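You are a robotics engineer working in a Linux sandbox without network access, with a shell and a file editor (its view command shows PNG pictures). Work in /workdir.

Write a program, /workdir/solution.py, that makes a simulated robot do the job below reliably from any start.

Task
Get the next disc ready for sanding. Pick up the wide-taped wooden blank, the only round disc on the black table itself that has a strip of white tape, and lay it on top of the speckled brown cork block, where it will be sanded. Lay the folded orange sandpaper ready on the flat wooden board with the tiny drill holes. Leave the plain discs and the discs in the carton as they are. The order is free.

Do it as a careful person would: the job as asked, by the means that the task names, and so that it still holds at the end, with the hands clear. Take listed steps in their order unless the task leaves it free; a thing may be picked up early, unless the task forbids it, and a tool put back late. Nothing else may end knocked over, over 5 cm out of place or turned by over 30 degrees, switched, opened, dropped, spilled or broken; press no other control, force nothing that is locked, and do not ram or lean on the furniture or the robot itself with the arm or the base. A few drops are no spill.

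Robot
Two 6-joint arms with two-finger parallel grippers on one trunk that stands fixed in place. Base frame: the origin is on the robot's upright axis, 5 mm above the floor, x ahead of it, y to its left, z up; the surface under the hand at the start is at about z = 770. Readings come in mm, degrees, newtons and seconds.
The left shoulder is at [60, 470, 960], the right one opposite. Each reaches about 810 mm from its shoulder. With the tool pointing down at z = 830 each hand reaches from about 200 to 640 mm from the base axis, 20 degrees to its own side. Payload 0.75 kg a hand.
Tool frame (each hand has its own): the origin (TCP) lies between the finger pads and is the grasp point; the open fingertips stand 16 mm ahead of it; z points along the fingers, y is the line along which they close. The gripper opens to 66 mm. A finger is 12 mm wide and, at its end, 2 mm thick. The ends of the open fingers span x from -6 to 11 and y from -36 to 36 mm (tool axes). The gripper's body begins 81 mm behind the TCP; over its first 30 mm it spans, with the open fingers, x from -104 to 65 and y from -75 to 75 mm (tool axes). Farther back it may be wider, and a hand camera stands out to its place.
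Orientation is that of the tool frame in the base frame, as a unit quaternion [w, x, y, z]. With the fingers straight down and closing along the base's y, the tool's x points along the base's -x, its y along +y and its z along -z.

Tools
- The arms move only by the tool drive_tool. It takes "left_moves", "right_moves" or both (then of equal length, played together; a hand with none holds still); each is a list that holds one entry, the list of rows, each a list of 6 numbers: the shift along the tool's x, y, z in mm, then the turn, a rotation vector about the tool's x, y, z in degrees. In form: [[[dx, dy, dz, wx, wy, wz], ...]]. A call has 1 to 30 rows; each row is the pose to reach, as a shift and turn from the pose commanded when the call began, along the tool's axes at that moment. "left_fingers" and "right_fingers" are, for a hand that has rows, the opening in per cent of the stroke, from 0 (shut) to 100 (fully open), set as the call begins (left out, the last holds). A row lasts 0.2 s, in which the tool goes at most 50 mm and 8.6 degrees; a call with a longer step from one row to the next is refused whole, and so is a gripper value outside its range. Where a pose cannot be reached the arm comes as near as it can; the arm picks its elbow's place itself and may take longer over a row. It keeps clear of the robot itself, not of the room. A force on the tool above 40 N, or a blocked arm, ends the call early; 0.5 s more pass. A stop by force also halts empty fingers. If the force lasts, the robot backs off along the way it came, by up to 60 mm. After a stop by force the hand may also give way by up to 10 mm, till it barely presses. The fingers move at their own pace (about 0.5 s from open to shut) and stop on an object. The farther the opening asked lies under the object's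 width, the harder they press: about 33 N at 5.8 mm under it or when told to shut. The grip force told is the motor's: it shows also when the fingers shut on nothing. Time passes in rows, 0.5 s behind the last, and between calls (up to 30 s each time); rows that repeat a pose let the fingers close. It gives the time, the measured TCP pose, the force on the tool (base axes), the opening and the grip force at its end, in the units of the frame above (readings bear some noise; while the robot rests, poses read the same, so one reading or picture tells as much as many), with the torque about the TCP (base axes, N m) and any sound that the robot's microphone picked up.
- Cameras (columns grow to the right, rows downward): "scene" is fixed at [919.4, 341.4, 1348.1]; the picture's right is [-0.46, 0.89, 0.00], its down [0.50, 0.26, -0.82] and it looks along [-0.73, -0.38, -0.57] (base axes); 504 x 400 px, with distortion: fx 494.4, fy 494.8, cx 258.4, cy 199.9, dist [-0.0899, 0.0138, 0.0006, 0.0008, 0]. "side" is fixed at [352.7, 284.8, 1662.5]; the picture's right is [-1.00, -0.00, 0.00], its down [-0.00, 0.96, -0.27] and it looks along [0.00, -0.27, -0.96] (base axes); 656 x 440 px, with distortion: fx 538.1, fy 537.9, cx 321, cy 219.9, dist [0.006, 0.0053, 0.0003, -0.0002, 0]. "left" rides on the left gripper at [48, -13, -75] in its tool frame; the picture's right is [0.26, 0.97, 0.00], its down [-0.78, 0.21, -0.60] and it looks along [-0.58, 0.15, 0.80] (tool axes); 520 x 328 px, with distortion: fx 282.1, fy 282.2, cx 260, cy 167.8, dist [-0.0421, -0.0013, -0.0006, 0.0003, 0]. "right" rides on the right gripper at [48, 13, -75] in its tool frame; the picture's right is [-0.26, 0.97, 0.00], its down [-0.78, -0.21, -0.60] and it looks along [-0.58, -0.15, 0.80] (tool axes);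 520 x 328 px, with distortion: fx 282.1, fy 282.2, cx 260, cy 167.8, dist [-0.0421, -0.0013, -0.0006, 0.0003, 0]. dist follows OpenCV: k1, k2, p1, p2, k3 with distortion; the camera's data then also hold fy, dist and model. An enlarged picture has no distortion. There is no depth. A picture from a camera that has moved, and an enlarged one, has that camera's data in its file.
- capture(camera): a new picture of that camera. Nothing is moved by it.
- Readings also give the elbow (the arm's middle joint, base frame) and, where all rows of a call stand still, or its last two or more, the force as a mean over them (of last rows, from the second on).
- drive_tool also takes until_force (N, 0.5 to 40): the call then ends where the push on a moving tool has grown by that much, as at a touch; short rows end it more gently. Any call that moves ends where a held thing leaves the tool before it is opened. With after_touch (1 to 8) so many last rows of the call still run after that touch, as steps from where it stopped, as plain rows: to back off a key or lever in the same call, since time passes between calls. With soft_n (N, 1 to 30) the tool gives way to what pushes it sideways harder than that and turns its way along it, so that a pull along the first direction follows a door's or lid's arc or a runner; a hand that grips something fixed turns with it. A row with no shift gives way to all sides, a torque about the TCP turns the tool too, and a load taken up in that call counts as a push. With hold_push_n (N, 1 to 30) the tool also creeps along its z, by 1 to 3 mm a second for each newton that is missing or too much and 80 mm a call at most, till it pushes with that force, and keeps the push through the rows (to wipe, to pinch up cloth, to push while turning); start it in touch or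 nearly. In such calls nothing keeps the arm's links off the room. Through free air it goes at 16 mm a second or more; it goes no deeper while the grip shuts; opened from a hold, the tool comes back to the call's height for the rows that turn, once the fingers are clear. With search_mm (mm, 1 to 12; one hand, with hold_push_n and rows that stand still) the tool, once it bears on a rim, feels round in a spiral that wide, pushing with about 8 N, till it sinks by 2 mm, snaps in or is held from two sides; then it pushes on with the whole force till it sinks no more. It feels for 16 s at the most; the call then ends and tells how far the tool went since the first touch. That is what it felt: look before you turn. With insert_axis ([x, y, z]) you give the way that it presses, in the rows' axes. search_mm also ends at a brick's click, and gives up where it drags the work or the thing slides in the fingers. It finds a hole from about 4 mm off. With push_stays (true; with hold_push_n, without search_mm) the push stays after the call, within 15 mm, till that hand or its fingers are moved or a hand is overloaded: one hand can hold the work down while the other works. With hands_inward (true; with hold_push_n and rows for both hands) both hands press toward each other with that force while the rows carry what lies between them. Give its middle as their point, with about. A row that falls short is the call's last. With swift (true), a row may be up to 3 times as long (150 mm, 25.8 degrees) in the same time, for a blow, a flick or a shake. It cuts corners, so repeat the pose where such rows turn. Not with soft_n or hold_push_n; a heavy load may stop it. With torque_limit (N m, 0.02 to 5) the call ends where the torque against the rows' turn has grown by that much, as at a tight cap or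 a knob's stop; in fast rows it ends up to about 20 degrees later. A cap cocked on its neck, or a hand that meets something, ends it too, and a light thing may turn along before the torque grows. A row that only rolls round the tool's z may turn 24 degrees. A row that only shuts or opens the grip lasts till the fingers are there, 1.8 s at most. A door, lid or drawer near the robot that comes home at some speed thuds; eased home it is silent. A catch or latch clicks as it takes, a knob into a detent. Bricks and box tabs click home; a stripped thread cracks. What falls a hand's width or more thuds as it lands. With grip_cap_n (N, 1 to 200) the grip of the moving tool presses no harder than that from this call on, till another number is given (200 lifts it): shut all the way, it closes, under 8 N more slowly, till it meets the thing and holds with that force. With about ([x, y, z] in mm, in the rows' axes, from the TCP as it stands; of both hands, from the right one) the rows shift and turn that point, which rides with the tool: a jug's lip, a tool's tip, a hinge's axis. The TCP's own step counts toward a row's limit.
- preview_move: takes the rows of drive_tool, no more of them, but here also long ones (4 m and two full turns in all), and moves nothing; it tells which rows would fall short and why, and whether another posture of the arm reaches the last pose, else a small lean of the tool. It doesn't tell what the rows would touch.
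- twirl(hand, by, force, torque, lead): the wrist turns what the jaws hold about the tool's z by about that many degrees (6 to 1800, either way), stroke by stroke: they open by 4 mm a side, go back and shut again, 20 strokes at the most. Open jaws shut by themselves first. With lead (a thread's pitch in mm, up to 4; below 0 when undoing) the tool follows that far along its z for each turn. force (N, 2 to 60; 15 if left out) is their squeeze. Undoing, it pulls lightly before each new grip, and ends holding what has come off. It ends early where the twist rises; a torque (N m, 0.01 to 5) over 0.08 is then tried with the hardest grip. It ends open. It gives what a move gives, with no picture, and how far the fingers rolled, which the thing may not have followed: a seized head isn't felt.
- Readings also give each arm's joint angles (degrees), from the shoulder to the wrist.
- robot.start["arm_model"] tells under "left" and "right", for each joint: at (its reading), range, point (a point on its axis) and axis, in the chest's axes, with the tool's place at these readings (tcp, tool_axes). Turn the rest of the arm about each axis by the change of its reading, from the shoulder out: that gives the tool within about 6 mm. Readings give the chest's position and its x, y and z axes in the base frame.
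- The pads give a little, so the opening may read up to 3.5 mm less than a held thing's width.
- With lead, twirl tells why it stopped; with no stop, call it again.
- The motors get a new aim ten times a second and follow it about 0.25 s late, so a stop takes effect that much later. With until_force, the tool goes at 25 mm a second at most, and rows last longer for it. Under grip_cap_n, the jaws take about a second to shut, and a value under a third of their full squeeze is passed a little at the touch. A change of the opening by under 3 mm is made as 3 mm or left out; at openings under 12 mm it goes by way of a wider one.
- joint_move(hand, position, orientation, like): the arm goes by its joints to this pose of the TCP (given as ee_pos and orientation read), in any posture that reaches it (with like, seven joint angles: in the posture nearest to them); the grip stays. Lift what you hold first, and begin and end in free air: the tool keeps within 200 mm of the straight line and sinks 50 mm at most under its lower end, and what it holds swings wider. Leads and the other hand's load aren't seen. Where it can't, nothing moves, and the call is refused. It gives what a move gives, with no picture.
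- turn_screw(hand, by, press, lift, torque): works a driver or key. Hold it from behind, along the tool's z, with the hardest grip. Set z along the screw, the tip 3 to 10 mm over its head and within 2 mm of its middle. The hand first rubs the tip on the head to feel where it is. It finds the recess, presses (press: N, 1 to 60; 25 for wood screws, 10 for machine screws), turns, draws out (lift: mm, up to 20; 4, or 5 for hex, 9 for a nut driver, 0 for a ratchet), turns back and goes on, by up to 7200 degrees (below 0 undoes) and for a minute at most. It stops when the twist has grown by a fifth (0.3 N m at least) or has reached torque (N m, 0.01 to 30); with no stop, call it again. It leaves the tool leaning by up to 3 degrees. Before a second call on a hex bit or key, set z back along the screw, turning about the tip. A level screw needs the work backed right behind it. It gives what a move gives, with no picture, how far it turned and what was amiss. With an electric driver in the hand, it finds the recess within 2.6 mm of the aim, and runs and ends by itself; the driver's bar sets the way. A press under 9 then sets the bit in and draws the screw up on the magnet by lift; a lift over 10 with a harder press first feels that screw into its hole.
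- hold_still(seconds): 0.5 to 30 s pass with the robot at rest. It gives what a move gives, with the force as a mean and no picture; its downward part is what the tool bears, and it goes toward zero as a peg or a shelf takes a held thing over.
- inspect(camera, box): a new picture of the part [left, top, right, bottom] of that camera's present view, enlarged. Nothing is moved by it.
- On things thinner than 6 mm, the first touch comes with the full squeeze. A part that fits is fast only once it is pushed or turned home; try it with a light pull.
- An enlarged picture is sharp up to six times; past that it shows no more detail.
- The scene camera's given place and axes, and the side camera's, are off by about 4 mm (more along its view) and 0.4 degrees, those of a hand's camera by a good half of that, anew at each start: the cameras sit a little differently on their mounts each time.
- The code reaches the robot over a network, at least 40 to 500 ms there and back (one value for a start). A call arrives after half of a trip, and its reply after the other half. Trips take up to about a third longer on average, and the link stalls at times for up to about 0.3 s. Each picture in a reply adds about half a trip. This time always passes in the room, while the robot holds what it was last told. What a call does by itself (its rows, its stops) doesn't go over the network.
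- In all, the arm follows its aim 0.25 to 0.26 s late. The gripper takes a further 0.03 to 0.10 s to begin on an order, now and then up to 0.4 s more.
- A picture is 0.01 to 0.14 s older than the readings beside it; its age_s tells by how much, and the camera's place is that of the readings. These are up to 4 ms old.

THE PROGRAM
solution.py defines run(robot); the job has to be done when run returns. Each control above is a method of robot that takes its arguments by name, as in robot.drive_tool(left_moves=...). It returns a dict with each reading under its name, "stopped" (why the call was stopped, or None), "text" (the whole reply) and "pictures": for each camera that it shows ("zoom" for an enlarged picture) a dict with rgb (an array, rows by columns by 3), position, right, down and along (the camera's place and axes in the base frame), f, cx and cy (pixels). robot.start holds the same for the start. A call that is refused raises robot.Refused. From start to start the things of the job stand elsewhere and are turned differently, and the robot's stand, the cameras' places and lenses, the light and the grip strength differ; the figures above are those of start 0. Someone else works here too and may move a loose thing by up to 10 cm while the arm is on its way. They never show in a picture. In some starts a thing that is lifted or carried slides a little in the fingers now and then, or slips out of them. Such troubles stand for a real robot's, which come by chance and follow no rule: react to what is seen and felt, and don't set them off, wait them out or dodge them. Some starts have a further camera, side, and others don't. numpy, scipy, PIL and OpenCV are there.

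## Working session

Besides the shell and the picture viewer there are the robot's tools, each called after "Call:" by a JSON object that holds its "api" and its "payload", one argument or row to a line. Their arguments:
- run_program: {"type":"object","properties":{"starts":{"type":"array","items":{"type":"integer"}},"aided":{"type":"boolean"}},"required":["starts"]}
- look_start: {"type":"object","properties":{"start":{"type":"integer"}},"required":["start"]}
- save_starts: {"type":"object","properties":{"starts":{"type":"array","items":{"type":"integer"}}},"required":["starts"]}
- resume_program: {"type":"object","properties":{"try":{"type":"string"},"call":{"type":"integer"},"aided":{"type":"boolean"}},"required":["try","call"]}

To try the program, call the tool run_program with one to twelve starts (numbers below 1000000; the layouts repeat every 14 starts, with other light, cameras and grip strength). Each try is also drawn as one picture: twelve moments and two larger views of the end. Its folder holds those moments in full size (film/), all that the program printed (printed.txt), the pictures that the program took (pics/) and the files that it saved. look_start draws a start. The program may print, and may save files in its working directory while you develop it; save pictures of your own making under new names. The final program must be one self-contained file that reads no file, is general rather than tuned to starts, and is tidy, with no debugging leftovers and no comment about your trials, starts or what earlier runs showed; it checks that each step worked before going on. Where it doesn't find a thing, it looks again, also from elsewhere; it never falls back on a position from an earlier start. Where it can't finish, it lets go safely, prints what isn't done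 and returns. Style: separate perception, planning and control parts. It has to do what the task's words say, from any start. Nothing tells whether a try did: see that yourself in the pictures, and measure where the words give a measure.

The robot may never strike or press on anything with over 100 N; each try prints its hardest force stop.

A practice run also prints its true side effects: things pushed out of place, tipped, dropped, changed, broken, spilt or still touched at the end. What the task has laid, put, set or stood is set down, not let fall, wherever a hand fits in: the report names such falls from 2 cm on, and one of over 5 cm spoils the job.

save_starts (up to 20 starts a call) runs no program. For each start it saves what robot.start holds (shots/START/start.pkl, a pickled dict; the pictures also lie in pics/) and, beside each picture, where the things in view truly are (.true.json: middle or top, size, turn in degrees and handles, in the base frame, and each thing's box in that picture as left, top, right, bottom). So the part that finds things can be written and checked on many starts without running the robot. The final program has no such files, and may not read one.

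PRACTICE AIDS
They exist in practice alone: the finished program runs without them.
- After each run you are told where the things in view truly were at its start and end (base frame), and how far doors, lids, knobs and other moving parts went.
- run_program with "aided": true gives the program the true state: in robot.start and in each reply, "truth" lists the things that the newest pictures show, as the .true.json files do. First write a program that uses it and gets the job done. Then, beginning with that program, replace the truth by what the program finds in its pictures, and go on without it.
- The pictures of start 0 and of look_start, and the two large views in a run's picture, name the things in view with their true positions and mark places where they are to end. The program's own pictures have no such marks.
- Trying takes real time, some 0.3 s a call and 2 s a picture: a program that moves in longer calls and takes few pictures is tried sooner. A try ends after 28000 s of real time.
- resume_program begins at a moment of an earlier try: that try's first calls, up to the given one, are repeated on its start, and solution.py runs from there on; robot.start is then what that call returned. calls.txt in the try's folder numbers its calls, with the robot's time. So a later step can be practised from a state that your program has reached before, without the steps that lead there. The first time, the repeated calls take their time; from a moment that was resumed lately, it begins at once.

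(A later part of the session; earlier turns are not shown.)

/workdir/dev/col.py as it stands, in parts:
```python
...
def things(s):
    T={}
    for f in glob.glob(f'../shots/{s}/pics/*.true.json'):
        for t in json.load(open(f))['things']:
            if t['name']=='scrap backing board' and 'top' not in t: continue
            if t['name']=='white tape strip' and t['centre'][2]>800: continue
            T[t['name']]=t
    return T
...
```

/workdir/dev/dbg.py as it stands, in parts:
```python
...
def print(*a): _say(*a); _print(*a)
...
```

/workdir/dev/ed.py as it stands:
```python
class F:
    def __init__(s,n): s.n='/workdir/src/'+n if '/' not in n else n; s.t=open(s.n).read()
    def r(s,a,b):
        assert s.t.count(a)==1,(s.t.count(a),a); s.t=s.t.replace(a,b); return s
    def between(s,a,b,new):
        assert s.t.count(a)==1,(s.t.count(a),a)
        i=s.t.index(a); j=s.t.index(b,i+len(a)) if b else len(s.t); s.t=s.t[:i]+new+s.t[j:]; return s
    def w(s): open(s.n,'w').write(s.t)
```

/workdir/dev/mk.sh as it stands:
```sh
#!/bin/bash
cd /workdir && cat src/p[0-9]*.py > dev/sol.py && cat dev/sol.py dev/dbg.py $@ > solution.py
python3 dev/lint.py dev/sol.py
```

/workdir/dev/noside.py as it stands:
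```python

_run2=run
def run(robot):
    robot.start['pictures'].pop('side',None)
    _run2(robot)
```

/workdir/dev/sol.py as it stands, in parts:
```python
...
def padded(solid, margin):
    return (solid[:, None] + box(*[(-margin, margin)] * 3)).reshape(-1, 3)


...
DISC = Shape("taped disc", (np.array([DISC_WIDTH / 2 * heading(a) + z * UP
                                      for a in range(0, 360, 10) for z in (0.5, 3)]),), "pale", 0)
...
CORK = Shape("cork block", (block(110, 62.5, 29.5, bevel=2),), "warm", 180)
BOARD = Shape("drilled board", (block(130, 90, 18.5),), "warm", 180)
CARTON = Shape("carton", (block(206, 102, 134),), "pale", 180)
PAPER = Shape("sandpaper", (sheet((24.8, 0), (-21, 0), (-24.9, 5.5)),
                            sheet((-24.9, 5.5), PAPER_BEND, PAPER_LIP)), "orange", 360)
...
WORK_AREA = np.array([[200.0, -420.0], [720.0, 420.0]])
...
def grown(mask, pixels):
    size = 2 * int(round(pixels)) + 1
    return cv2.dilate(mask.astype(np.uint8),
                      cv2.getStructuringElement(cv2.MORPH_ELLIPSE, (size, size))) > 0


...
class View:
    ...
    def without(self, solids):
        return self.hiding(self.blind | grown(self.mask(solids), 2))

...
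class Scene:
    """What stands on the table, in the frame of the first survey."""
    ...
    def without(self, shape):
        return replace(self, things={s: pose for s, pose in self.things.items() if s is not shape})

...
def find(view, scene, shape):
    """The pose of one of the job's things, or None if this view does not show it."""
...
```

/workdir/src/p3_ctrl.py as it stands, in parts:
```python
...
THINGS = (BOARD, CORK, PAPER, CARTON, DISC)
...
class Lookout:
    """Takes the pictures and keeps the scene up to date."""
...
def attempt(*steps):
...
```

Call:
{"api": "run_program", "payload": {
  "starts": [26,28,32,37,34,36],
  "aided": true
}}

```text
start 26: the program ran to its end; ended at 84 s after 53 calls; force stops 0; side effects: none; picture: runs/016_start26/film.png
truly, at the start (base frame, mm): wide-taped wooden blank middle [417.0, -4.0, 779.0], turned -84.0 degrees; sanding block middle [414.0, 136.0, 793.0], turned -155.0 degrees; folded sandpaper middle [584.0, -72.0, 788.0], its own corners [[546.0, -57.0, 778.0], [548.0, -65.0, 809.0], [609.0, -46.0, 809.0], [607.0, -38.0, 778.0]], 53% lying open; scrap backing board top [428.0, -121.0, 796.0], turned 90.0 degrees; wooden key fob middle [508.0, -279.0, 842.0], turned -67.0 degrees; white tape strip middle [537.0, -252.0, 858.0], turned -16.0 degrees; scrap backing board middle [428.0, -121.0, 787.0], turned 90.0 degrees; narrow-taped wooden blank middle [541.0, -260.0, 855.0], turned -82.0 degrees; wooden blank middle [523.0, -224.0, 823.0], turned 102.0 degrees; wooden blank middle [534.0, -222.0, 832.0], turned 15.0 degrees; wooden blank middle [499.0, -231.0, 798.0], turned 89.0 degrees; shrink-wrapped fob pack middle [502.0, -280.0, 810.0], turned -82.0 degrees; wooden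 blank middle [549.0, -270.0, 849.0], turned -44.0 degrees; wooden blank middle [557.0, -263.0, 850.0], turned -11.0 degrees; wooden blank middle [570.0, -263.0, 848.0], turned 54.0 degrees; wooden blank middle [567.0, -248.0, 838.0], turned -25.0 degrees
truly, at the end (base frame, mm): wide-taped wooden blank middle [412.0, 135.0, 809.0], turned -80.0 degrees; sanding block middle [411.0, 133.0, 793.0], turned -155.0 degrees; folded sandpaper middle [429.0, -118.0, 806.0], its own corners [[389.0, -108.0, 796.0], [392.0, -115.0, 827.0], [450.0, -88.0, 827.0], [447.0, -81.0, 796.0]], 53% lying open; scrap backing board top [428.0, -121.0, 796.0], turned 90.0 degrees; drill battery middle [269.0, 464.0, 813.0], turned -84.0 degrees; cordless drill middle [365.0, 444.0, 817.0], turned -84.0 degrees; drill trigger middle [392.0, 475.0, 814.0], slid to -0.0 (shut 0.0, open 8.0); black cash book cover middle [335.0, 498.0, 785.0], turned to -0.0 degrees (shut 0.0, open 175.0); black cash book middle [335.0, 496.0, 782.0], turned -83.0 degrees; drill torque collar middle [439.0, 497.0, 815.0], turned to 288.0 degrees (shut 0.0, open 288.0); chuck sleeve middle [441.0, 528.0, 815.0], turned to 0.0 degrees (shut 0.0, open 180.0); patterned exercise book cover middle [410.0, 501.0, 789.0], turned to -0.0 degrees (shut 0.0, open 175.0); drill chuck middle [442.0, 532.0, 815.0], turned to 0.0 degrees (shut 0.0, open 360.0); patterned exercise book middle [411.0, 500.0, 787.0], turned -81.0 degrees; drill speed slider middle [468.0, 458.0, 815.0], slid to 0.0 (shut 0.0, open 10.0); stapled order booklet middle [420.0, 474.0, 778.0], turned -78.0 degrees
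truly, parts that move: drill trigger slides from 0 (shut) to 8 (open) mm: -0 at the start, -0 to -0 on the way, -0 at the end; black cash book cover turns from 0 (shut) to 175 (open) degrees: -0 at the start, -0 to -0 on the way, -0 at the end; drill direction switch slides from -3 (shut) to 3 (open) mm: 3 at the start, 3 to 3 on the way, 3 at the end; drill torque collar turns from 0 (shut) to 288 (open) degrees: 288 at the start, 288 to 288 on the way, 288 at the end; chuck sleeve turns from 0 (shut) to 180 (open) degrees: 0 at the start, 0 to 0 on the way, 0 at the end; patterned exercise book cover turns from 0 (shut) to 175 (open) degrees: -0 at the start, -0 to -0 on the way, -0 at the end; drill chuck turns from 0 (shut) to 360 (open) degrees: 0 at the start, 0 to 0 on the way, 0 at the end; drill speed slider slides from 0 (shut) to 10 (open) mm: 0 at the start, 0 to 0 on the way, 0 at the end
Done: the taped disc lies on the cork block and the sandpaper on the drilled board.

start 28: the program ran to its end; ended at 83 s after 53 calls; force stops 0; side effects: none; picture: runs/016_start28/film.png
truly, at the start (base frame, mm): wide-taped wooden blank middle [384.0, 13.0, 771.0], turned -92.0 degrees; sanding block middle [403.0, 264.0, 785.0], turned -33.0 degrees; folded sandpaper middle [540.0, -79.0, 780.0], its own corners [[504.0, -59.0, 770.0], [506.0, -67.0, 801.0], [569.0, -56.0, 801.0], [567.0, -48.0, 770.0]], 53% lying open; scrap backing board top [406.0, -96.0, 788.0], turned 73.0 degrees; sanded wooden disc middle [530.0, 175.0, 778.0], turned -92.0 degrees; sanded wooden disc middle [523.0, 162.0, 771.0], turned -92.0 degrees; sanded wooden disc middle [528.0, 145.0, 775.0], turned -92.0 degrees; white tape strip middle [381.0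, 15.0, 773.0], turned -88.0 degrees; sanded wooden disc middle [546.0, 167.0, 782.0], turned -92.0 degrees; sanded wooden disc middle [539.0, 193.0, 774.0], turned -92.0 degrees; sanded wooden disc middle [547.0, 121.0, 776.0], turned -93.0 degrees; sanded wooden disc middle [577.0, 185.0, 771.0], turned -92.0 degrees; sanded wooden disc middle [586.0, 151.0, 778.0], turned -92.0 degrees; sanded wooden disc middle [588.0, 178.0, 774.0], turned -92.0 degrees; sanded wooden disc middle [597.0, 126.0, 771.0], turned -92.0 degrees; wooden blank middle [523.0, -30.0, 771.0], turned -72.0 degrees
truly, at the end (base frame, mm): wide-taped wooden blank middle [405.0, 263.0, 801.0], turned -100.0 degrees; sanding block middle [403.0, 264.0, 785.0], turned -33.0 degrees; folded sandpaper middle [406.0, -95.0, 798.0], its own corners [[368.0, -78.0, 788.0], [370.0, -87.0, 820.0], [432.0, -70.0, 819.0], [430.0, -62.0, 788.0]], 53% lying open; scrap backing board top [406.0, -96.0, 788.0], turned 73.0 degrees; drill battery middle [305.0, 497.0, 806.0], turned -92.0 degrees; cordless drill middle [397.0, 463.0, 809.0], turned -92.0 degrees; drill trigger middle [428.0, 490.0, 807.0], slid to -0.0 (shut 0.0, open 8.0); black cash book cover middle [375.0, 520.0, 777.0], turned to -0.0 degrees (shut 0.0, open 175.0); black cash book middle [375.0, 519.0, 774.0], turned -92.0 degrees; drill torque collar middle [478.0, 505.0, 807.0], turned to 288.0 degrees (shut 0.0, open 288.0); patterned exercise book cover middle [450.0, 514.0, 781.0], turned to -0.0 degrees (shut 0.0, open 175.0); patterned exercise book middle [450.0, 512.0, 779.0], turned -89.0 degrees; chuck sleeve middle [485.0, 536.0, 807.0], turned to 0.0 degrees (shut 0.0, open 180.0); wooden key fob middle [435.0, -273.0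, 835.0], turned -75.0 degrees; stapled order booklet middle [456.0, 485.0, 771.0], turned -86.0 degrees; drill speed slider middle [501.0, 462.0, 808.0], slid to 0.0 (shut 0.0, open 10.0)
truly, parts that move: drill trigger slides from 0 (shut) to 8 (open) mm: -0 at the start, -0 to -0 on the way, -0 at the end; black cash book cover turns from 0 (shut) to 175 (open) degrees: -0 at the start, -0 to -0 on the way, -0 at the end; drill direction switch slides from -3 (shut) to 3 (open) mm: 3 at the start, 3 to 3 on the way, 3 at the end; drill torque collar turns from 0 (shut) to 288 (open) degrees: 288 at the start, 288 to 288 on the way, 288 at the end; patterned exercise book cover turns from 0 (shut) to 175 (open) degrees: -0 at the start, -0 to -0 on the way, -0 at the end; chuck sleeve turns from 0 (shut) to 180 (open) degrees: 0 at the start, 0 to 0 on the way, 0 at the end; drill speed slider slides from 0 (shut) to 10 (open) mm: 0 at the start, 0 to 0 on the way, 0 at the end
Done: the taped disc lies on the cork block and the sandpaper on the drilled board.

start 32: the program ran to its end; ended at 90 s after 55 calls; force stops 0; side effects: none; picture: runs/016_start32/film.png
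truly, at the start (base frame, mm): wide-taped wooden blank middle [407.0, 86.0, 777.0], turned -84.0 degrees; sanding block middle [361.0, 173.0, 790.0], turned -119.0 degrees; folded sandpaper middle [575.0, 17.0, 785.0], its own corners [[536.0, 32.0, 775.0], [539.0, 24.0, 806.0], [600.0, 44.0, 806.0], [597.0, 52.0, 775.0]], 53% lying open; scrap backing board top [374.0, -1.0, 793.0], turned 16.0 degrees; scrap backing board middle [374.0, -1.0, 784.0], turned 16.0 degrees; wooden key fob middle [498.0, -190.0, 840.0], turned -67.0 degrees; white tape strip middle [527.0, -163.0, 856.0], turned -16.0 degrees; wooden blank middle [524.0, -133.0, 829.0], turned 15.0 degrees; narrow-taped wooden blank middle [531.0, -170.0, 852.0], turned -82.0 degrees; wooden blank middle [539.0, -181.0, 846.0], turned -44.0 degrees; wooden blank middle [547.0, -174.0, 847.0], turned -11.0 degrees; wooden blank middle [532.0, -184.0, 817.0], turned 126.0 degrees; wooden blank middle [557.0, -159.0, 835.0], turned -25.0 degrees; wooden blank middle [559.0, -174.0, 846.0], turned 54.0 degrees; wooden blank middle [574.0, -143.0, 851.0], turned 126.0 degrees; wooden blank middle [554.0, -132.0, 815.0], turned -169.0 degrees
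truly, at the end (base frame, mm): wide-taped wooden blank middle [362.0, 174.0, 807.0], turned -82.0 degrees; sanding block middle [364.0, 174.0, 790.0], turned -119.0 degrees; folded sandpaper middle [366.0, -1.0, 803.0], its own corners [[349.0, 37.0, 793.0], [345.0, 29.0, 824.0], [402.0, 0.0, 824.0], [406.0, 8.0, 793.0]], 53% lying open; scrap backing board top [374.0, -1.0, 793.0], turned 16.0 degrees; drill battery middle [262.0, 555.0, 811.0], turned -84.0 degrees; cordless drill middle [358.0, 534.0, 814.0], turned -84.0 degrees; drill direction switch middle [400.0, 545.0, 815.0], slid to 3.0 (shut -3.0, open 3.0); drill trigger middle [385.0, 565.0, 812.0], slid to -0.0 (shut 0.0, open 8.0); black cash book cover middle [328.0, 588.0, 782.0], turned to -0.0 degrees (shut 0.0, open 175.0); black cash book middle [328.0, 587.0, 779.0], turned -84.0 degrees; drill torque collar middle [432.0, 587.0, 812.0], turned to 288.0 degrees (shut 0.0, open 288.0); patterned exercise book cover middle [403.0, 592.0, 786.0], turned to -0.0 degrees (shut 0.0, open 175.0); patterned exercise book middle [404.0, 590.0, 784.0], turned -81.0 degrees; stapled order booklet middle [413.0, 564.0, 776.0], turned -78.0 degrees; chuck sleeve middle [435.0, 618.0, 813.0], turned to 0.0 degrees (shut 0.0, open 180.0); small tape roll middle [501.0, 467.0, 784.0], turned -84.0 degrees
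truly, parts that move: drill direction switch slides from -3 (shut) to 3 (open) mm: 3 at the start, 3 to 3 on the way, 3 at the end; drill trigger slides from 0 (shut) to 8 (open) mm: -0 at the start, -0 to -0 on the way, -0 at the end; black cash book cover turns from 0 (shut) to 175 (open) degrees: -0 at the start, -0 to -0 on the way, -0 at the end; drill torque collar turns from 0 (shut) to 288 (open) degrees: 288 at the start, 288 to 288 on the way, 288 at the end; drill speed slider slides from 0 (shut) to 10 (open) mm: 0 at the start, 0 to 0 on the way, 0 at the end; patterned exercise book cover turns from 0 (shut) to 175 (open) degrees: -0 at the start, -0 to -0 on the way, -0 at the end; chuck sleeve turns from 0 (shut) to 180 (open) degrees: 0 at the start, 0 to 0 on the way, 0 at the end
Done: the taped disc lies on the cork block and the sandpaper on the drilled board.

start 37: the program ran to its end; ended at 89 s after 53 calls; force stops 0; side effects: none; picture: runs/016_start37/film.png
truly, at the start (base frame, mm): wide-taped wooden blank middle [352.0, 44.0, 768.0], turned -90.0 degrees; sanding block middle [300.0, 253.0, 781.0], turned 86.0 degrees; folded sandpaper middle [513.0, -42.0, 777.0], its own corners [[476.0, -23.0, 767.0], [477.0, -31.0, 798.0], [540.0, -18.0, 798.0], [538.0, -9.0, 767.0]], 53% lying open; scrap backing board top [274.0, -87.0, 784.0], turned -147.0 degrees; scrap backing board middle [274.0, -87.0, 775.0], turned -147.0 degrees; sanded wooden disc middle [491.0, 212.0, 775.0], turned -90.0 degrees; sanded wooden disc middle [507.0, 204.0, 778.0], turned -89.0 degrees; sanded wooden disc middle [499.0, 230.0, 771.0], turned -90.0 degrees; sanded wooden disc middle [485.0, 198.0, 768.0], turned -90.0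 degrees; sanded wooden disc middle [491.0, 181.0, 771.0], turned -90.0 degrees; white tape strip middle [447.0, -216.0, 847.0], turned -22.0 degrees; sanded wooden disc middle [511.0, 159.0, 773.0], turned -90.0 degrees; sanded wooden disc middle [538.0, 224.0, 768.0], turned -90.0 degrees; wooden key fob middle [416.0, -240.0, 831.0], turned -73.0 degrees; wooden blank middle [447.0, -186.0, 821.0], turned 9.0 degrees; narrow-taped wooden blank middle [451.0, -224.0, 844.0], turned -87.0 degrees
truly, at the end (base frame, mm): wide-taped wooden blank middle [298.0, 251.0, 798.0], turned -95.0 degrees; sanding block middle [295.0, 254.0, 781.0], turned 86.0 degrees; folded sandpaper middle [275.0, -88.0, 795.0], its own corners [[259.0, -50.0, 785.0], [255.0, -57.0, 816.0], [312.0, -87.0, 816.0], [316.0, -80.0, 785.0]], 53% lying open; scrap backing board top [274.0, -87.0, 784.0], turned -147.0 degrees; drill battery middle [253.0, 524.0, 802.0], turned -90.0 degrees; cordless drill middle [346.0, 494.0, 806.0], turned -90.0 degrees; black cash book cover middle [322.0, 550.0, 774.0], turned to -0.0 degrees (shut 0.0, open 175.0); black cash book middle [322.0, 549.0, 771.0], turned -89.0 degrees; drill torque collar middle [425.0, 540.0, 804.0], turned to 288.0 degrees (shut 0.0, open 288.0); drill speed slider middle [450.0, 498.0, 804.0], slid to 0.0 (shut 0.0, open 10.0); patterned exercise book cover middle [397.0, 547.0, 778.0], turned to -0.0 degrees (shut 0.0, open 175.0); patterned exercise book middle [397.0, 545.0, 776.0], turned -87.0 degrees; chuck sleeve middle [431.0, 570.0, 804.0], turned to 0.0 degrees (shut 0.0, open 180.0); stapled order booklet middle [404.0, 518.0, 767.0], turned -83.0 degrees; white tape strip middle [295.0, 253.0, 800.0], turned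 -91.0 degrees; wooden key fob middle [416.0, -240.0, 831.0], turned -73.0 degrees
truly, parts that move: drill trigger slides from 0 (shut) to 8 (open) mm: -0 at the start, -0 to -0 on the way, -0 at the end; drill direction switch slides from -3 (shut) to 3 (open) mm: 3 at the start, 3 to 3 on the way, 3 at the end; black cash book cover turns from 0 (shut) to 175 (open) degrees: -0 at the start, -0 to -0 on the way, -0 at the end; drill torque collar turns from 0 (shut) to 288 (open) degrees: 288 at the start, 288 to 288 on the way, 288 at the end; drill speed slider slides from 0 (shut) to 10 (open) mm: 0 at the start, 0 to 0 on the way, 0 at the end; patterned exercise book cover turns from 0 (shut) to 175 (open) degrees: -0 at the start, -0 to -0 on the way, -0 at the end; chuck sleeve turns from 0 (shut) to 180 (open) degrees: 0 at the start, 0 to 0 on the way, 0 at the end
Done: the taped disc lies on the cork block and the sandpaper on the drilled board.

start 34: the program ran to its end; ended at 88 s after 53 calls; force stops 0; side effects: none; picture: runs/016_start34/film.png
truly, at the start (base frame, mm): wide-taped wooden blank middle [437.0, -64.0, 783.0], turned -85.0 degrees; sanding block middle [452.0, 195.0, 797.0], turned -29.0 degrees; folded sandpaper middle [604.0, -136.0, 792.0], its own corners [[565.0, -121.0, 782.0], [568.0, -129.0, 813.0], [629.0, -110.0, 813.0], [627.0, -102.0, 782.0]], 53% lying open; scrap backing board top [353.0, -110.0, 800.0], turned -76.0 degrees; white tape strip middle [434.0, -62.0, 785.0], turned -81.0 degrees; scrap backing board middle [353.0, -110.0, 791.0], turned -76.0 degrees; sanded wooden disc middle [563.0, 115.0, 790.0], turned -85.0 degrees; sanded wooden disc middle [557.0, 101.0, 783.0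], turned -85.0 degrees; sanded wooden disc middle [564.0, 84.0, 787.0], turned -85.0 degrees; sanded wooden disc middle [569.0, 134.0, 786.0], turned -85.0 degrees; sanded wooden disc middle [579.0, 109.0, 793.0], turned -85.0 degrees; sanded wooden disc middle [586.0, 63.0, 788.0], turned -86.0 degrees; sanded wooden disc middle [608.0, 131.0, 783.0], turned -85.0 degrees; cordless drill middle [396.0, 384.0, 821.0], turned -85.0 degrees; sanded wooden disc middle [621.0, 98.0, 790.0], turned -85.0 degrees; sanded wooden disc middle [620.0, 125.0, 786.0], turned -85.0 degrees
truly, at the end (base frame, mm): wide-taped wooden blank middle [454.0, 196.0, 813.0], turned -71.0 degrees; sanding block middle [451.0, 195.0, 797.0], turned -29.0 degrees; folded sandpaper middle [351.0, -114.0, 810.0], its own corners [[327.0, -80.0, 800.0], [325.0, -88.0, 831.0], [386.0, -106.0, 831.0], [389.0, -98.0, 800.0]], 53% lying open; scrap backing board top [353.0, -110.0, 800.0], turned -76.0 degrees; drill battery middle [300.0, 407.0, 818.0], turned -85.0 degrees; black cash book cover middle [367.0, 439.0, 789.0], turned to -0.0 degrees (shut 0.0, open 175.0); black cash book middle [367.0, 438.0, 786.0], turned -85.0 degrees; cordless drill middle [396.0, 384.0, 821.0], turned -85.0 degrees; drill torque collar middle [471.0, 437.0, 819.0], turned to 288.0 degrees (shut 0.0, open 288.0); chuck sleeve middle [474.0, 467.0, 819.0], turned to 0.0 degrees (shut 0.0, open 180.0); patterned exercise book cover middle [442.0, 441.0, 793.0], turned to -0.0 degrees (shut 0.0, open 175.0); patterned exercise book middle [443.0, 440.0, 791.0], turned -82.0 degrees; stapled order booklet middle [452.0, 413.0, 783.0], turned -79.0 degrees; wooden key fob middle [523.0, -342.0, 847.0], turned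 -68.0 degrees; paper receipt middle [521.0, 453.0, 794.0], its own corners [[495.0, 493.0, 794.0], [502.0, 409.0, 793.0], [547.0, 412.0, 793.0], [541.0, 497.0, 794.0]], 100% lying open; shrink-wrapped fob pack middle [517.0, -342.0, 814.0], turned -83.0 degrees
truly, parts that move: black cash book cover turns from 0 (shut) to 175 (open) degrees: -0 at the start, -0 to -0 on the way, -0 at the end; drill trigger slides from 0 (shut) to 8 (open) mm: -0 at the start, -0 to -0 on the way, -0 at the end; drill torque collar turns from 0 (shut) to 288 (open) degrees: 288 at the start, 288 to 288 on the way, 288 at the end; chuck sleeve turns from 0 (shut) to 180 (open) degrees: 0 at the start, 0 to 0 on the way, 0 at the end; patterned exercise book cover turns from 0 (shut) to 175 (open) degrees: -0 at the start, -0 to -0 on the way, -0 at the end; drill direction switch slides from -3 (shut) to 3 (open) mm: 3 at the start, 3 to 3 on the way, 3 at the end; drill speed slider slides from 0 (shut) to 10 (open) mm: 0 at the start, 0 to 0 on the way, 0 at the end
Done: the taped disc lies on the cork block and the sandpaper on the drilled board.

start 36: the program ran to its end; ended at 83 s after 54 calls; force stops 0; side effects: none; picture: runs/016_start36/film.png
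truly, at the start (base frame, mm): wide-taped wooden blank middle [408.0, 78.0, 780.0], turned -84.0 degrees; sanding block middle [297.0, 160.0, 793.0], turned -111.0 degrees; folded sandpaper middle [576.0, 10.0, 788.0], its own corners [[538.0, 25.0, 778.0], [540.0, 17.0, 809.0], [601.0, 37.0, 809.0], [598.0, 45.0, 778.0]], 53% lying open; scrap backing board top [444.0, -36.0, 796.0], turned 6.0 degrees; wooden key fob middle [500.0, -197.0, 843.0], turned -67.0 degrees; white tape strip middle [529.0, -170.0, 859.0], turned -16.0 degrees; white tape strip middle [405.0, 80.0, 781.0], turned -80.0 degrees; scrap backing board middle [444.0, -36.0, 787.0], turned 6.0 degrees; wooden blank middle [515.0, -142.0, 823.0], turned 103.0 degrees; narrow-taped wooden blank middle [534.0, -177.0, 855.0], turned -81.0 degrees; wooden blank middle [491.0, -149.0, 798.0], turned 89.0 degrees; wooden blank middle [526.0, -140.0, 832.0], turned 15.0 degrees; shrink-wrapped fob pack middle [494.0, -198.0, 810.0], turned -81.0 degrees; wooden blank middle [541.0, -188.0, 849.0], turned -43.0 degrees; sanded wooden disc middle [524.0, 246.0, 780.0], turned -84.0 degrees; sanded wooden disc middle [531.0, 230.0, 783.0], turned -84.0 degrees
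truly, at the end (base frame, mm): wide-taped wooden blank middle [297.0, 158.0, 810.0], turned -85.0 degrees; sanding block middle [297.0, 160.0, 793.0], turned -111.0 degrees; folded sandpaper middle [445.0, -36.0, 806.0], its own corners [[410.0, -14.0, 796.0], [411.0, -22.0, 827.0], [475.0, -15.0, 827.0], [474.0, -6.0, 796.0]], 54% lying open; scrap backing board top [444.0, -36.0, 796.0], turned 6.0 degrees; drill battery middle [259.0, 545.0, 814.0], turned -84.0 degrees; cordless drill middle [355.0, 525.0, 817.0], turned -84.0 degrees; drill direction switch middle [397.0, 537.0, 818.0], slid to 3.0 (shut -3.0, open 3.0); drill trigger middle [381.0, 557.0, 815.0], slid to -0.0 (shut 0.0, open 8.0); black cash book cover middle [325.0, 579.0, 785.0], turned to -0.0 degrees (shut 0.0, open 175.0); black cash book middle [325.0, 578.0, 782.0], turned -83.0 degrees; drill torque collar middle [429.0, 579.0, 815.0], turned to 288.0 degrees (shut 0.0, open 288.0); drill speed slider middle [458.0, 540.0, 816.0], slid to 0.0 (shut 0.0, open 10.0); patterned exercise book cover middle [400.0, 583.0, 789.0], turned to -0.0 degrees (shut 0.0, open 175.0); patterned exercise book middle [400.0, 582.0, 787.0], turned -81.0 degrees; stapled order booklet middle [410.0, 556.0, 779.0], turned -77.0 degrees; chuck sleeve middle [431.0, 610.0, 816.0], turned to 0.0 degrees (shut 0.0, open 180.0)
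truly, parts that move: drill trigger slides from 0 (shut) to 8 (open) mm: -0 at the start, -0 to -0 on the way, -0 at the end; black cash book cover turns from 0 (shut) to 175 (open) degrees: -0 at the start, -0 to -0 on the way, -0 at the end; drill torque collar turns from 0 (shut) to 288 (open) degrees: 288 at the start, 288 to 288 on the way, 288 at the end; drill speed slider slides from 0 (shut) to 10 (open) mm: 0 at the start, 0 to 0 on the way, 0 at the end; patterned exercise book cover turns from 0 (shut) to 175 (open) degrees: -0 at the start, -0 to -0 on the way, -0 at the end; chuck sleeve turns from 0 (shut) to 180 (open) degrees: 0 at the start, 0 to 0 on the way, 0 at the end; drill direction switch slides from -3 (shut) to 3 (open) mm: 3 at the start, 3 to 3 on the way, 3 at the end
Done: the taped disc lies on the cork block and the sandpaper on the drilled board.
```

```bash
cd /workdir && PYTHONPATH=dev python3 - <<'E'
from ed import F
F('p2_plan.py').r('''        prisms += [(np.ones(size, bool), scene.table_z), (grown(clutter, 1), scene.table_z + 20),
                   (unseen, scene.table_z + 80)]''','''        heap = 20 if CARTON in scene.things else CARTON.height
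        prisms += [(np.ones(size, bool), scene.table_z), (grown(clutter, 1), scene.table_z + heap),
                   (unseen, scene.table_z + 80)]''').w()
f=F('p3_ctrl.py')
f.r('''def attempt(*steps):
    try:
        for step in steps:
            step()
    except Setback as setback:''','''def attempt(*steps):
    """Takes the steps until one fails, or meets a picture that cannot be reckoned with."""
    try:
        for step in steps:
            step()
    except (Setback, ValueError, LookupError, cv2.error) as setback:''').w()
E
cat > dev/blind.py <<'E'

_sv=Lookout._scene_view; _spot=[]
def _scene_view(self,area=WORK_AREA,split=2):
    v=_sv(self,area,split)
    if not _spot:
        k=int(abs(self.robot.start['left_ee_pos'][0])*10); sc=Scene(self.scene.table_z)
        for s in THINGS:
            if p:=find(v,sc,s): sc.things[s]=p
        s=(DISC,BOARD,PAPER,CORK)[k%4]; _spot.append(padded(sc.things[s](s.corners),12)); print('BLIND',s.name)
    return v.without(_spot)
Lookout._scene_view=_scene_view
E
dev/mk.sh dev/noside.py dev/blind.py; python3 - <<'E'
import pickle
for s in range(14,40):
    st=pickle.load(open(f'/workdir/shots/{s}/start.pkl','rb')); print(s,'DBPC'[int(abs(st['left_ee_pos'][0])*10)%4],end='; ')
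E
```

```text
14 B; 15 C; 16 C; 17 B; 18 C; 19 C; 20 C; 21 B; 22 D; 23 B; 24 D; 25 D; 26 C; 27 C; 28 P; 29 C; 30 B; 31 B; 32 P; 33 C; 34 D; 35 B; 36 B; 37 C; 38 D; 39 C; 
```

Call:
{"api": "run_program", "payload": {
  "starts": [22,23,28,20],
  "aided": true
}}

```text
start 22: the program ran to its end; ended at 16 s after 14 calls; force stops 0; side effects: none; picture: runs/017_start22/film.png
truly, at the start (base frame, mm): wide-taped wooden blank middle [408.0, 78.0, 780.0], turned -84.0 degrees; sanding block middle [297.0, 160.0, 793.0], turned -111.0 degrees; folded sandpaper middle [576.0, 10.0, 788.0], its own corners [[538.0, 25.0, 778.0], [540.0, 17.0, 809.0], [601.0, 37.0, 809.0], [598.0, 45.0, 778.0]], 53% lying open; scrap backing board top [444.0, -36.0, 796.0], turned 6.0 degrees; wooden key fob middle [500.0, -197.0, 843.0], turned -67.0 degrees; white tape strip middle [529.0, -170.0, 859.0], turned -16.0 degrees; scrap backing board middle [444.0, -36.0, 787.0], turned 6.0 degrees; wooden blank middle [515.0, -142.0, 823.0], turned 103.0 degrees; narrow-taped wooden blank middle [534.0, -178.0, 855.0], turned -81.0 degrees; wooden blank middle [526.0, -140.0, 832.0], turned 15.0 degrees; wooden blank middle [491.0, -149.0, 798.0], turned 89.0 degrees; shrink-wrapped fob pack middle [494.0, -198.0, 810.0], turned -81.0 degrees; wooden blank middle [541.0, -188.0, 849.0], turned -43.0 degrees; wooden blank middle [549.0, -181.0, 850.0], turned -11.0 degrees; wooden blank middle [537.0, -150.0, 821.0], turned 10.0 degrees; wooden blank middle [562.0, -181.0, 849.0], turned 54.0 degrees
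truly, at the end (base frame, mm): wide-taped wooden blank middle [408.0, 78.0, 780.0], turned -84.0 degrees; sanding block middle [297.0, 160.0, 793.0], turned -111.0 degrees; folded sandpaper middle [576.0, 10.0, 788.0], its own corners [[538.0, 25.0, 778.0], [540.0, 17.0, 809.0], [601.0, 37.0, 809.0], [598.0, 45.0, 778.0]], 53% lying open; scrap backing board top [444.0, -36.0, 796.0], turned 6.0 degrees; drill battery middle [259.0, 545.0, 814.0], turned -84.0 degrees; cordless drill middle [355.0, 525.0, 817.0], turned -84.0 degrees; drill direction switch middle [397.0, 537.0, 818.0], slid to 3.0 (shut -3.0, open 3.0); drill trigger middle [381.0, 557.0, 815.0], slid to -0.0 (shut 0.0, open 8.0); black cash book cover middle [325.0, 579.0, 785.0], turned to -0.0 degrees (shut 0.0, open 175.0); black cash book middle [325.0, 578.0, 782.0], turned -83.0 degrees; drill torque collar middle [429.0, 579.0, 815.0], turned to 288.0 degrees (shut 0.0, open 288.0); drill speed slider middle [458.0, 540.0, 816.0], slid to 0.0 (shut 0.0, open 10.0); patterned exercise book cover middle [400.0, 583.0, 789.0], turned to -0.0 degrees (shut 0.0, open 175.0); patterned exercise book middle [400.0, 582.0, 787.0], turned -81.0 degrees; stapled order booklet middle [410.0, 556.0, 779.0], turned -77.0 degrees; chuck sleeve middle [431.0, 610.0, 816.0], turned to 0.0 degrees (shut 0.0, open 180.0)
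truly, parts that move: drill direction switch slides from -3 (shut) to 3 (open) mm: 3 at the start, 3 to 3 on the way, 3 at the end; drill trigger slides from 0 (shut) to 8 (open) mm: -0 at the start, -0 to -0 on the way, -0 at the end; black cash book cover turns from 0 (shut) to 175 (open) degrees: -0 at the start, -0 to -0 on the way, -0 at the end; drill torque collar turns from 0 (shut) to 288 (open) degrees: 288 at the start, 288 to 288 on the way, 288 at the end; drill speed slider slides from 0 (shut) to 10 (open) mm: 0 at the start, 0 to 0 on the way, 0 at the end; patterned exercise book cover turns from 0 (shut) to 175 (open) degrees: -0 at the start, -0 to -0 on the way, -0 at the end; chuck sleeve turns from 0 (shut) to 180 (open) degrees: 0 at the start, 0 to 0 on the way, 0 at the end
6,   0.5],
       [ 23.5,  -8.6,   3. ],
       [ 24.6,  -4.3,   0.5],
       [ 24.6,  -4.3,   3. ]]),), colour='pale', period=0).
Setback: Shape(name='taped disc', parts=(array([[ 25. ,   0. ,   0.5],
       [ 25. ,   0. ,   3. ],
       [ 24.6,   4.3,   0.5],
       [ 24.6,   4.3,   3. ],
       [ 23.5,   8.6,   0.5],
       [ 23.5,   8.6,   3. ],
       [ 21.7,  12.5,   0.5],
       [ 21.7,  12.5,   3. ],
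       [ 19.2,  16.1,   0.5],
       [ 19.2,  16.1,   3. ],
       [ 16.1,  19.2,   0.5],
       [ 16.1,  19.2,   3. ],
       [ 12.5,  21.7,   0.5],
       [ 12.5,  21.7,   3. ],
       [  8.6,  23.5,   0.5],
       [  8.6,  23.5,   3. ],
       [  4.3,  24.6,   0.5],
       [  4.3,  24.6,   3. ],
       [  0. ,  25. ,   0.5],
       [  0. ,  25. ,   3. ],
       [ -4.3,  24.6,   0.5],
       [ -4.3,  24.6,   3. ],
       [ -8.6,  23.5,   0.5],
       [ -8.6,  23.5,   3. ],
       [-12.5,  21.7,   0.5],
       [-12.5,  21.7,   3. ],
       [-16.1,  19.2,   0.5],
       [-16.1,  19.2,   3. ],
       [-19.2,  16.1,   0.5],
       [-19.2,  16.1,   3. ],
       [-21.7,  12.5,   0.5],
       [-21.7,  12.5,   3. ],
       [-23.5,   8.6,   0.5],
       [-23.5,   8.6,   3. ],
       [-24.6,   4.3,   0.5],
       [-24.6,   4.3,   3. ],
       [-25. ,   0. ,   0.5],
       [-25. ,   0. ,   3. ],
       [-24.6,  -4.3,   0.5],
       [-24.6,  -4.3,   3. ],
       [-23.5,  -8.6,   0.5],
       [-23.5,  -8.6,   3. ],
       [-21.7, -12.5,   0.5],
       [-21.7, -12.5,   3. ],
       [-19.2, -16.1,   0.5],
       [-19.2, -16.1,   3. ],
       [-16.1, -19.2,   0.5],
       [-16.1, -19.2,   3. ],
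       [-12.5, -21.7,   0.5],
       [-12.5, -21.7,   3. ],
       [ -8.6, -23.5,   0.5],
       [ -8.6, -23.5,   3. ],
       [ -4.3, -24.6,   0.5],
       [ -4.3, -24.6,   3. ],
       [ -0. , -25. ,   0.5],
       [ -0. , -25. ,   3. ],
       [  4.3, -24.6,   0.5],
       [  4.3, -24.6,   3. ],
       [  8.6, -23.5,   0.5],
       [  8.6, -23.5,   3. ],
       [ 12.5, -21.7,   0.5],
       [ 12.5, -21.7,   3. ],
       [ 16.1, -19.2,   0.5],
       [ 16.1, -19.2,   3. ],
       [ 19.2, -16.1,   0.5],
       [ 19.2, -16.1,   3. ],
       [ 21.7, -12.5,   0.5],
       [ 21.7, -12.5,   3. ],
       [ 23.5,  -8.6,   0.5],
       [ 23.5,  -8.6,   3. ],
       [ 24.6,  -4.3,   0.5],
       [ 24.6,  -4.3,   3. ]]),), colour='pale', period=0).
Not done: the sandpaper is not seen to lie well on the drilled board.
Not done: the taped disc is not seen to lie well on the cork block.

start 23: the program ran to its end; ended at 649 s after 363 calls; force stops 0; side effects: none; picture: runs/017_start23/film.png
truly, at the start (base frame, mm): wide-taped wooden blank middle [352.0, 44.0, 768.0], turned -90.0 degrees; sanding block middle [300.0, 253.0, 781.0], turned 86.0 degrees; folded sandpaper middle [513.0, -42.0, 777.0], its own corners [[476.0, -23.0, 767.0], [477.0, -31.0, 798.0], [540.0, -18.0, 798.0], [538.0, -9.0, 767.0]], 53% lying open; scrap backing board top [274.0, -87.0, 784.0], turned -147.0 degrees; sanded wooden disc middle [491.0, 212.0, 775.0], turned -90.0 degrees; sanded wooden disc middle [485.0, 198.0, 768.0], turned -90.0 degrees; scrap backing board middle [274.0, -87.0, 775.0], turned -147.0 degrees; sanded wooden disc middle [491.0, 181.0, 771.0], turned -90.0 degrees; sanded wooden disc middle [507.0, 204.0, 778.0], turned -89.0 degrees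; sanded wooden disc middle [499.0, 230.0, 771.0], turned -90.0 degrees; sanded wooden disc middle [511.0, 159.0, 773.0], turned -90.0 degrees; white tape strip middle [349.0, 46.0, 770.0], turned -86.0 degrees; sanded wooden disc middle [538.0, 224.0, 768.0], turned -90.0 degrees; sanded wooden disc middle [548.0, 190.0, 774.0], turned -90.0 degrees; sanded wooden disc middle [549.0, 217.0, 771.0], turned -90.0 degrees; white tape strip middle [447.0, -216.0, 847.0], turned -22.0 degrees
truly, at the end (base frame, mm): wide-taped wooden blank middle [300.0, 253.0, 798.0], turned -94.0 degrees; sanding block middle [300.0, 253.0, 781.0], turned 86.0 degrees; folded sandpaper middle [338.0, -40.0, 789.0], its own corners [[342.0, -7.0, 815.0], [305.0, -18.0, 806.0], [351.0, -58.0, 808.0], [360.0, -68.0, 814.0]], 34% lying open; scrap backing board top [274.0, -87.0, 784.0], turned -147.0 degrees; drill battery middle [253.0, 524.0, 802.0], turned -90.0 degrees; cordless drill middle [346.0, 494.0, 806.0], turned -90.0 degrees; drill trigger middle [376.0, 522.0, 803.0], slid to -0.0 (shut 0.0, open 8.0); drill direction switch middle [389.0, 501.0, 807.0], slid to 3.0 (shut -3.0, open 3.0); black cash book cover middle [322.0, 550.0, 774.0], turned to -0.0 degrees (shut 0.0, open 175.0); black cash book middle [322.0, 549.0, 771.0], turned -89.0 degrees; drill torque collar middle [425.0, 540.0, 804.0], turned to 288.0 degrees (shut 0.0, open 288.0); drill speed slider middle [450.0, 498.0, 804.0], slid to 0.0 (shut 0.0, open 10.0); patterned exercise book cover middle [397.0, 547.0, 778.0], turned to -0.0 degrees (shut 0.0, open 175.0); patterned exercise book middle [397.0, 545.0, 776.0], turned -87.0 degrees; stapled order booklet middle [404.0, 518.0, 767.0], turned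 -83.0 degrees; white tape strip middle [298.0, 255.0, 800.0], turned -90.0 degrees
truly, parts that move: drill trigger slides from 0 (shut) to 8 (open) mm: -0 at the start, -0 to -0 on the way, -0 at the end; drill direction switch slides from -3 (shut) to 3 (open) mm: 3 at the start, 3 to 3 on the way, 3 at the end; black cash book cover turns from 0 (shut) to 175 (open) degrees: -0 at the start, -0 to -0 on the way, -0 at the end; drill torque collar turns from 0 (shut) to 288 (open) degrees: 288 at the start, 288 to 288 on the way, 288 at the end; drill speed slider slides from 0 (shut) to 10 (open) mm: 0 at the start, 0 to 0 on the way, 0 at the end; patterned exercise book cover turns from 0 (shut) to 175 (open) degrees: -0 at the start, -0 to -0 on the way, -0 at the end; chuck sleeve turns from 0 (shut) to 180 (open) degrees: 0 at the start, 0 to 0 on the way, 0 at the end
BLIND drilled board
Setback: things are not as surveyed at the sandpaper.
Setback: things are not as surveyed at the sandpaper.
Setback: things are not as surveyed at the sandpaper.
Setback: things are not as surveyed at the sandpaper.
Setback: things are not as surveyed at the sandpaper.
Setback: things are not as surveyed at the sandpaper.
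Setback: things are not as surveyed at the sandpaper.
Setback: things are not as surveyed at the sandpaper.
Setback: things are not as surveyed at the sandpaper.
Setback: things are not as surveyed at the sandpaper.
Setback: things are not as surveyed at the sandpaper.
Not done: the sandpaper is not seen to lie well on the drilled board.

start 28: the program ran to its end; ended at 100 s after 62 calls; force stops 0; side effects: none; picture: runs/017_start28/film.png
truly, at the start (base frame, mm): wide-taped wooden blank middle [384.0, 13.0, 771.0], turned -92.0 degrees; sanding block middle [403.0, 264.0, 785.0], turned -33.0 degrees; folded sandpaper middle [540.0, -79.0, 780.0], its own corners [[504.0, -59.0, 770.0], [506.0, -67.0, 801.0], [569.0, -56.0, 801.0], [567.0, -48.0, 770.0]], 53% lying open; scrap backing board top [406.0, -96.0, 788.0], turned 73.0 degrees; sanded wooden disc middle [530.0, 175.0, 778.0], turned -92.0 degrees; sanded wooden disc middle [523.0, 162.0, 771.0], turned -92.0 degrees; sanded wooden disc middle [528.0, 145.0, 775.0], turned -92.0 degrees; white tape strip middle [381.0, 15.0, 773.0], turned -88.0 degrees; sanded wooden disc middle [546.0, 167.0, 782.0], turned -92.0 degrees; sanded wooden disc middle [539.0, 193.0, 774.0], turned -92.0 degrees; sanded wooden disc middle [547.0, 121.0, 776.0], turned -93.0 degrees; sanded wooden disc middle [577.0, 185.0, 771.0], turned -92.0 degrees; sanded wooden disc middle [586.0, 151.0, 778.0], turned -92.0 degrees; sanded wooden disc middle [588.0, 178.0, 774.0], turned -92.0 degrees; sanded wooden disc middle [597.0, 126.0, 771.0], turned -92.0 degrees; wooden blank middle [523.0, -30.0, 771.0], turned -72.0 degrees
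truly, at the end (base frame, mm): wide-taped wooden blank middle [404.0, 265.0, 801.0], turned -98.0 degrees; sanding block middle [403.0, 264.0, 785.0], turned -33.0 degrees; folded sandpaper middle [409.0, -95.0, 798.0], its own corners [[371.0, -78.0, 788.0], [374.0, -86.0, 819.0], [435.0, -70.0, 819.0], [433.0, -62.0, 788.0]], 53% lying open; scrap backing board top [406.0, -96.0, 788.0], turned 73.0 degrees; drill battery middle [305.0, 497.0, 806.0], turned -92.0 degrees; cordless drill middle [397.0, 463.0, 809.0], turned -92.0 degrees; drill trigger middle [428.0, 490.0, 807.0], slid to -0.0 (shut 0.0, open 8.0); black cash book cover middle [375.0, 520.0, 777.0], turned to -0.0 degrees (shut 0.0, open 175.0); black cash book middle [375.0, 519.0, 774.0], turned -92.0 degrees; drill torque collar middle [478.0, 505.0, 807.0], turned to 288.0 degrees (shut 0.0, open 288.0); patterned exercise book cover middle [450.0, 514.0, 781.0], turned to -0.0 degrees (shut 0.0, open 175.0); patterned exercise book middle [450.0, 512.0, 779.0], turned -89.0 degrees; chuck sleeve middle [485.0, 536.0, 807.0], turned to 0.0 degrees (shut 0.0, open 180.0); wooden key fob middle [435.0, -273.0, 835.0], turned -75.0 degrees; stapled order booklet middle [456.0, 485.0, 771.0], turned -86.0 degrees; drill speed slider middle [501.0, 462.0, 808.0], slid to 0.0 (shut 0.0, open 10.0)
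truly, parts that move: drill trigger slides from 0 (shut) to 8 (open) mm: -0 at the start, -0 to -0 on the way, -0 at the end; black cash book cover turns from 0 (shut) to 175 (open) degrees: -0 at the start, -0 to -0 on the way, -0 at the end; drill direction switch slides from -3 (shut) to 3 (open) mm: 3 at the start, 3 to 3 on the way, 3 at the end; drill torque collar turns from 0 (shut) to 288 (open) degrees: 288 at the start, 288 to 288 on the way, 288 at the end; patterned exercise book cover turns from 0 (shut) to 175 (open) degrees: -0 at the start, -0 to -0 on the way, -0 at the end; chuck sleeve turns from 0 (shut) to 180 (open) degrees: 0 at the start, 0 to 0 on the way, 0 at the end; drill speed slider slides from 0 (shut) to 10 (open) mm: 0 at the start, 0 to 0 on the way, 0 at the end
BLIND sandpaper
Done: the taped disc lies on the cork block and the sandpaper on the drilled board.

start 20: the program ran to its end; ended at 733 s after 496 calls; force stops 0; side effects: none; picture: runs/017_start20/film.png
truly, at the start (base frame, mm): wide-taped wooden blank middle [437.0, -64.0, 783.0], turned -85.0 degrees; sanding block middle [452.0, 195.0, 797.0], turned -29.0 degrees; folded sandpaper middle [604.0, -136.0, 792.0], its own corners [[565.0, -121.0, 782.0], [568.0, -129.0, 813.0], [629.0, -110.0, 813.0], [627.0, -102.0, 782.0]], 53% lying open; scrap backing board top [353.0, -110.0, 800.0], turned -76.0 degrees; scrap backing board middle [353.0, -110.0, 791.0], turned -76.0 degrees; white tape strip middle [552.0, -315.0, 863.0], turned -17.0 degrees; wooden blank middle [550.0, -285.0, 836.0], turned 14.0 degrees; wooden key fob middle [523.0, -342.0, 847.0], turned -68.0 degrees; white tape strip middle [434.0, -62.0, 785.0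], turned -81.0 degrees; narrow-taped wooden blank middle [556.0, -323.0, 859.0], turned -83.0 degrees; wooden blank middle [564.0, -333.0, 853.0], turned -45.0 degrees; wooden blank middle [572.0, -326.0, 854.0], turned -12.0 degrees; shrink-wrapped fob pack middle [517.0, -342.0, 814.0], turned -83.0 degrees; wooden blank middle [600.0, -296.0, 857.0], turned 125.0 degrees; wooden blank middle [583.0, -312.0, 842.0], turned -26.0 degrees; wooden blank middle [585.0, -327.0, 853.0], turned 53.0 degrees
truly, at the end (base frame, mm): wide-taped wooden blank middle [326.0, 34.0, 783.0], turned -78.0 degrees; sanding block middle [452.0, 195.0, 797.0], turned -29.0 degrees; folded sandpaper middle [604.0, -136.0, 792.0], its own corners [[565.0, -121.0, 782.0], [568.0, -129.0, 813.0], [629.0, -110.0, 813.0], [627.0, -102.0, 782.0]], 53% lying open; scrap backing board top [353.0, -110.0, 800.0], turned -76.0 degrees; drill battery middle [300.0, 407.0, 818.0], turned -85.0 degrees; black cash book cover middle [367.0, 439.0, 789.0], turned to -0.0 degrees (shut 0.0, open 175.0); black cash book middle [367.0, 438.0, 786.0], turned -85.0 degrees; drill trigger middle [423.0, 415.0, 819.0], slid to -0.0 (shut 0.0, open 8.0); cordless drill middle [396.0, 384.0, 821.0], turned -85.0 degrees; drill direction switch middle [438.0, 395.0, 822.0], slid to 3.0 (shut -3.0, open 3.0); drill torque collar middle [471.0, 437.0, 819.0], turned to 288.0 degrees (shut 0.0, open 288.0); chuck sleeve middle [474.0, 467.0, 819.0], turned to 0.0 degrees (shut 0.0, open 180.0); patterned exercise book cover middle [442.0, 441.0, 793.0], turned to -0.0 degrees (shut 0.0, open 175.0); patterned exercise book middle [443.0, 440.0, 791.0], turned -82.0 degrees; stapled order booklet middle [452.0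, 413.0, 783.0], turned -79.0 degrees; drill speed slider middle [499.0, 397.0, 819.0], slid to 0.0 (shut 0.0, open 10.0)
truly, parts that move: black cash book cover turns from 0 (shut) to 175 (open) degrees: -0 at the start, -0 to -0 on the way, -0 at the end; drill trigger slides from 0 (shut) to 8 (open) mm: -0 at the start, -0 to -0 on the way, -0 at the end; drill direction switch slides from -3 (shut) to 3 (open) mm: 3 at the start, 3 to 3 on the way, 3 at the end; drill torque collar turns from 0 (shut) to 288 (open) degrees: 288 at the start, 288 to 288 on the way, 288 at the end; chuck sleeve turns from 0 (shut) to 180 (open) degrees: 0 at the start, 0 to 0 on the way, 0 at the end; patterned exercise book cover turns from 0 (shut) to 175 (open) degrees: -0 at the start, -0 to -0 on the way, -0 at the end; drill speed slider slides from 0 (shut) to 10 (open) mm: 0 at the start, 0 to 0 on the way, 0 at the end
BLIND cork block
Setback: things are not as surveyed at the taped disc.
Setback: the cork block is not where the hand can find it.
Setback: the cork block is not where the hand can find it.
Setback: the cork block is not where the hand can find it.
Setback: the cork block is not where the hand can find it.
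Setback: the cork block is not where the hand can find it.
Setback: the cork block is not where the hand can find it.
Setback: the cork block is not where the hand can find it.
Setback: the cork block is not where the hand can find it.
Setback: the cork block is not where the hand can find it.
Setback: the cork block is not where the hand can find it.
Setback: the cork block is not where the hand can find it.
Setback: the cork block is not where the hand can find it.
Setback: the cork block is not where the hand can find it.
Not done: the sandpaper is not seen to lie well on the drilled board.
Not done: the taped disc is not seen to lie well on the cork block.
```

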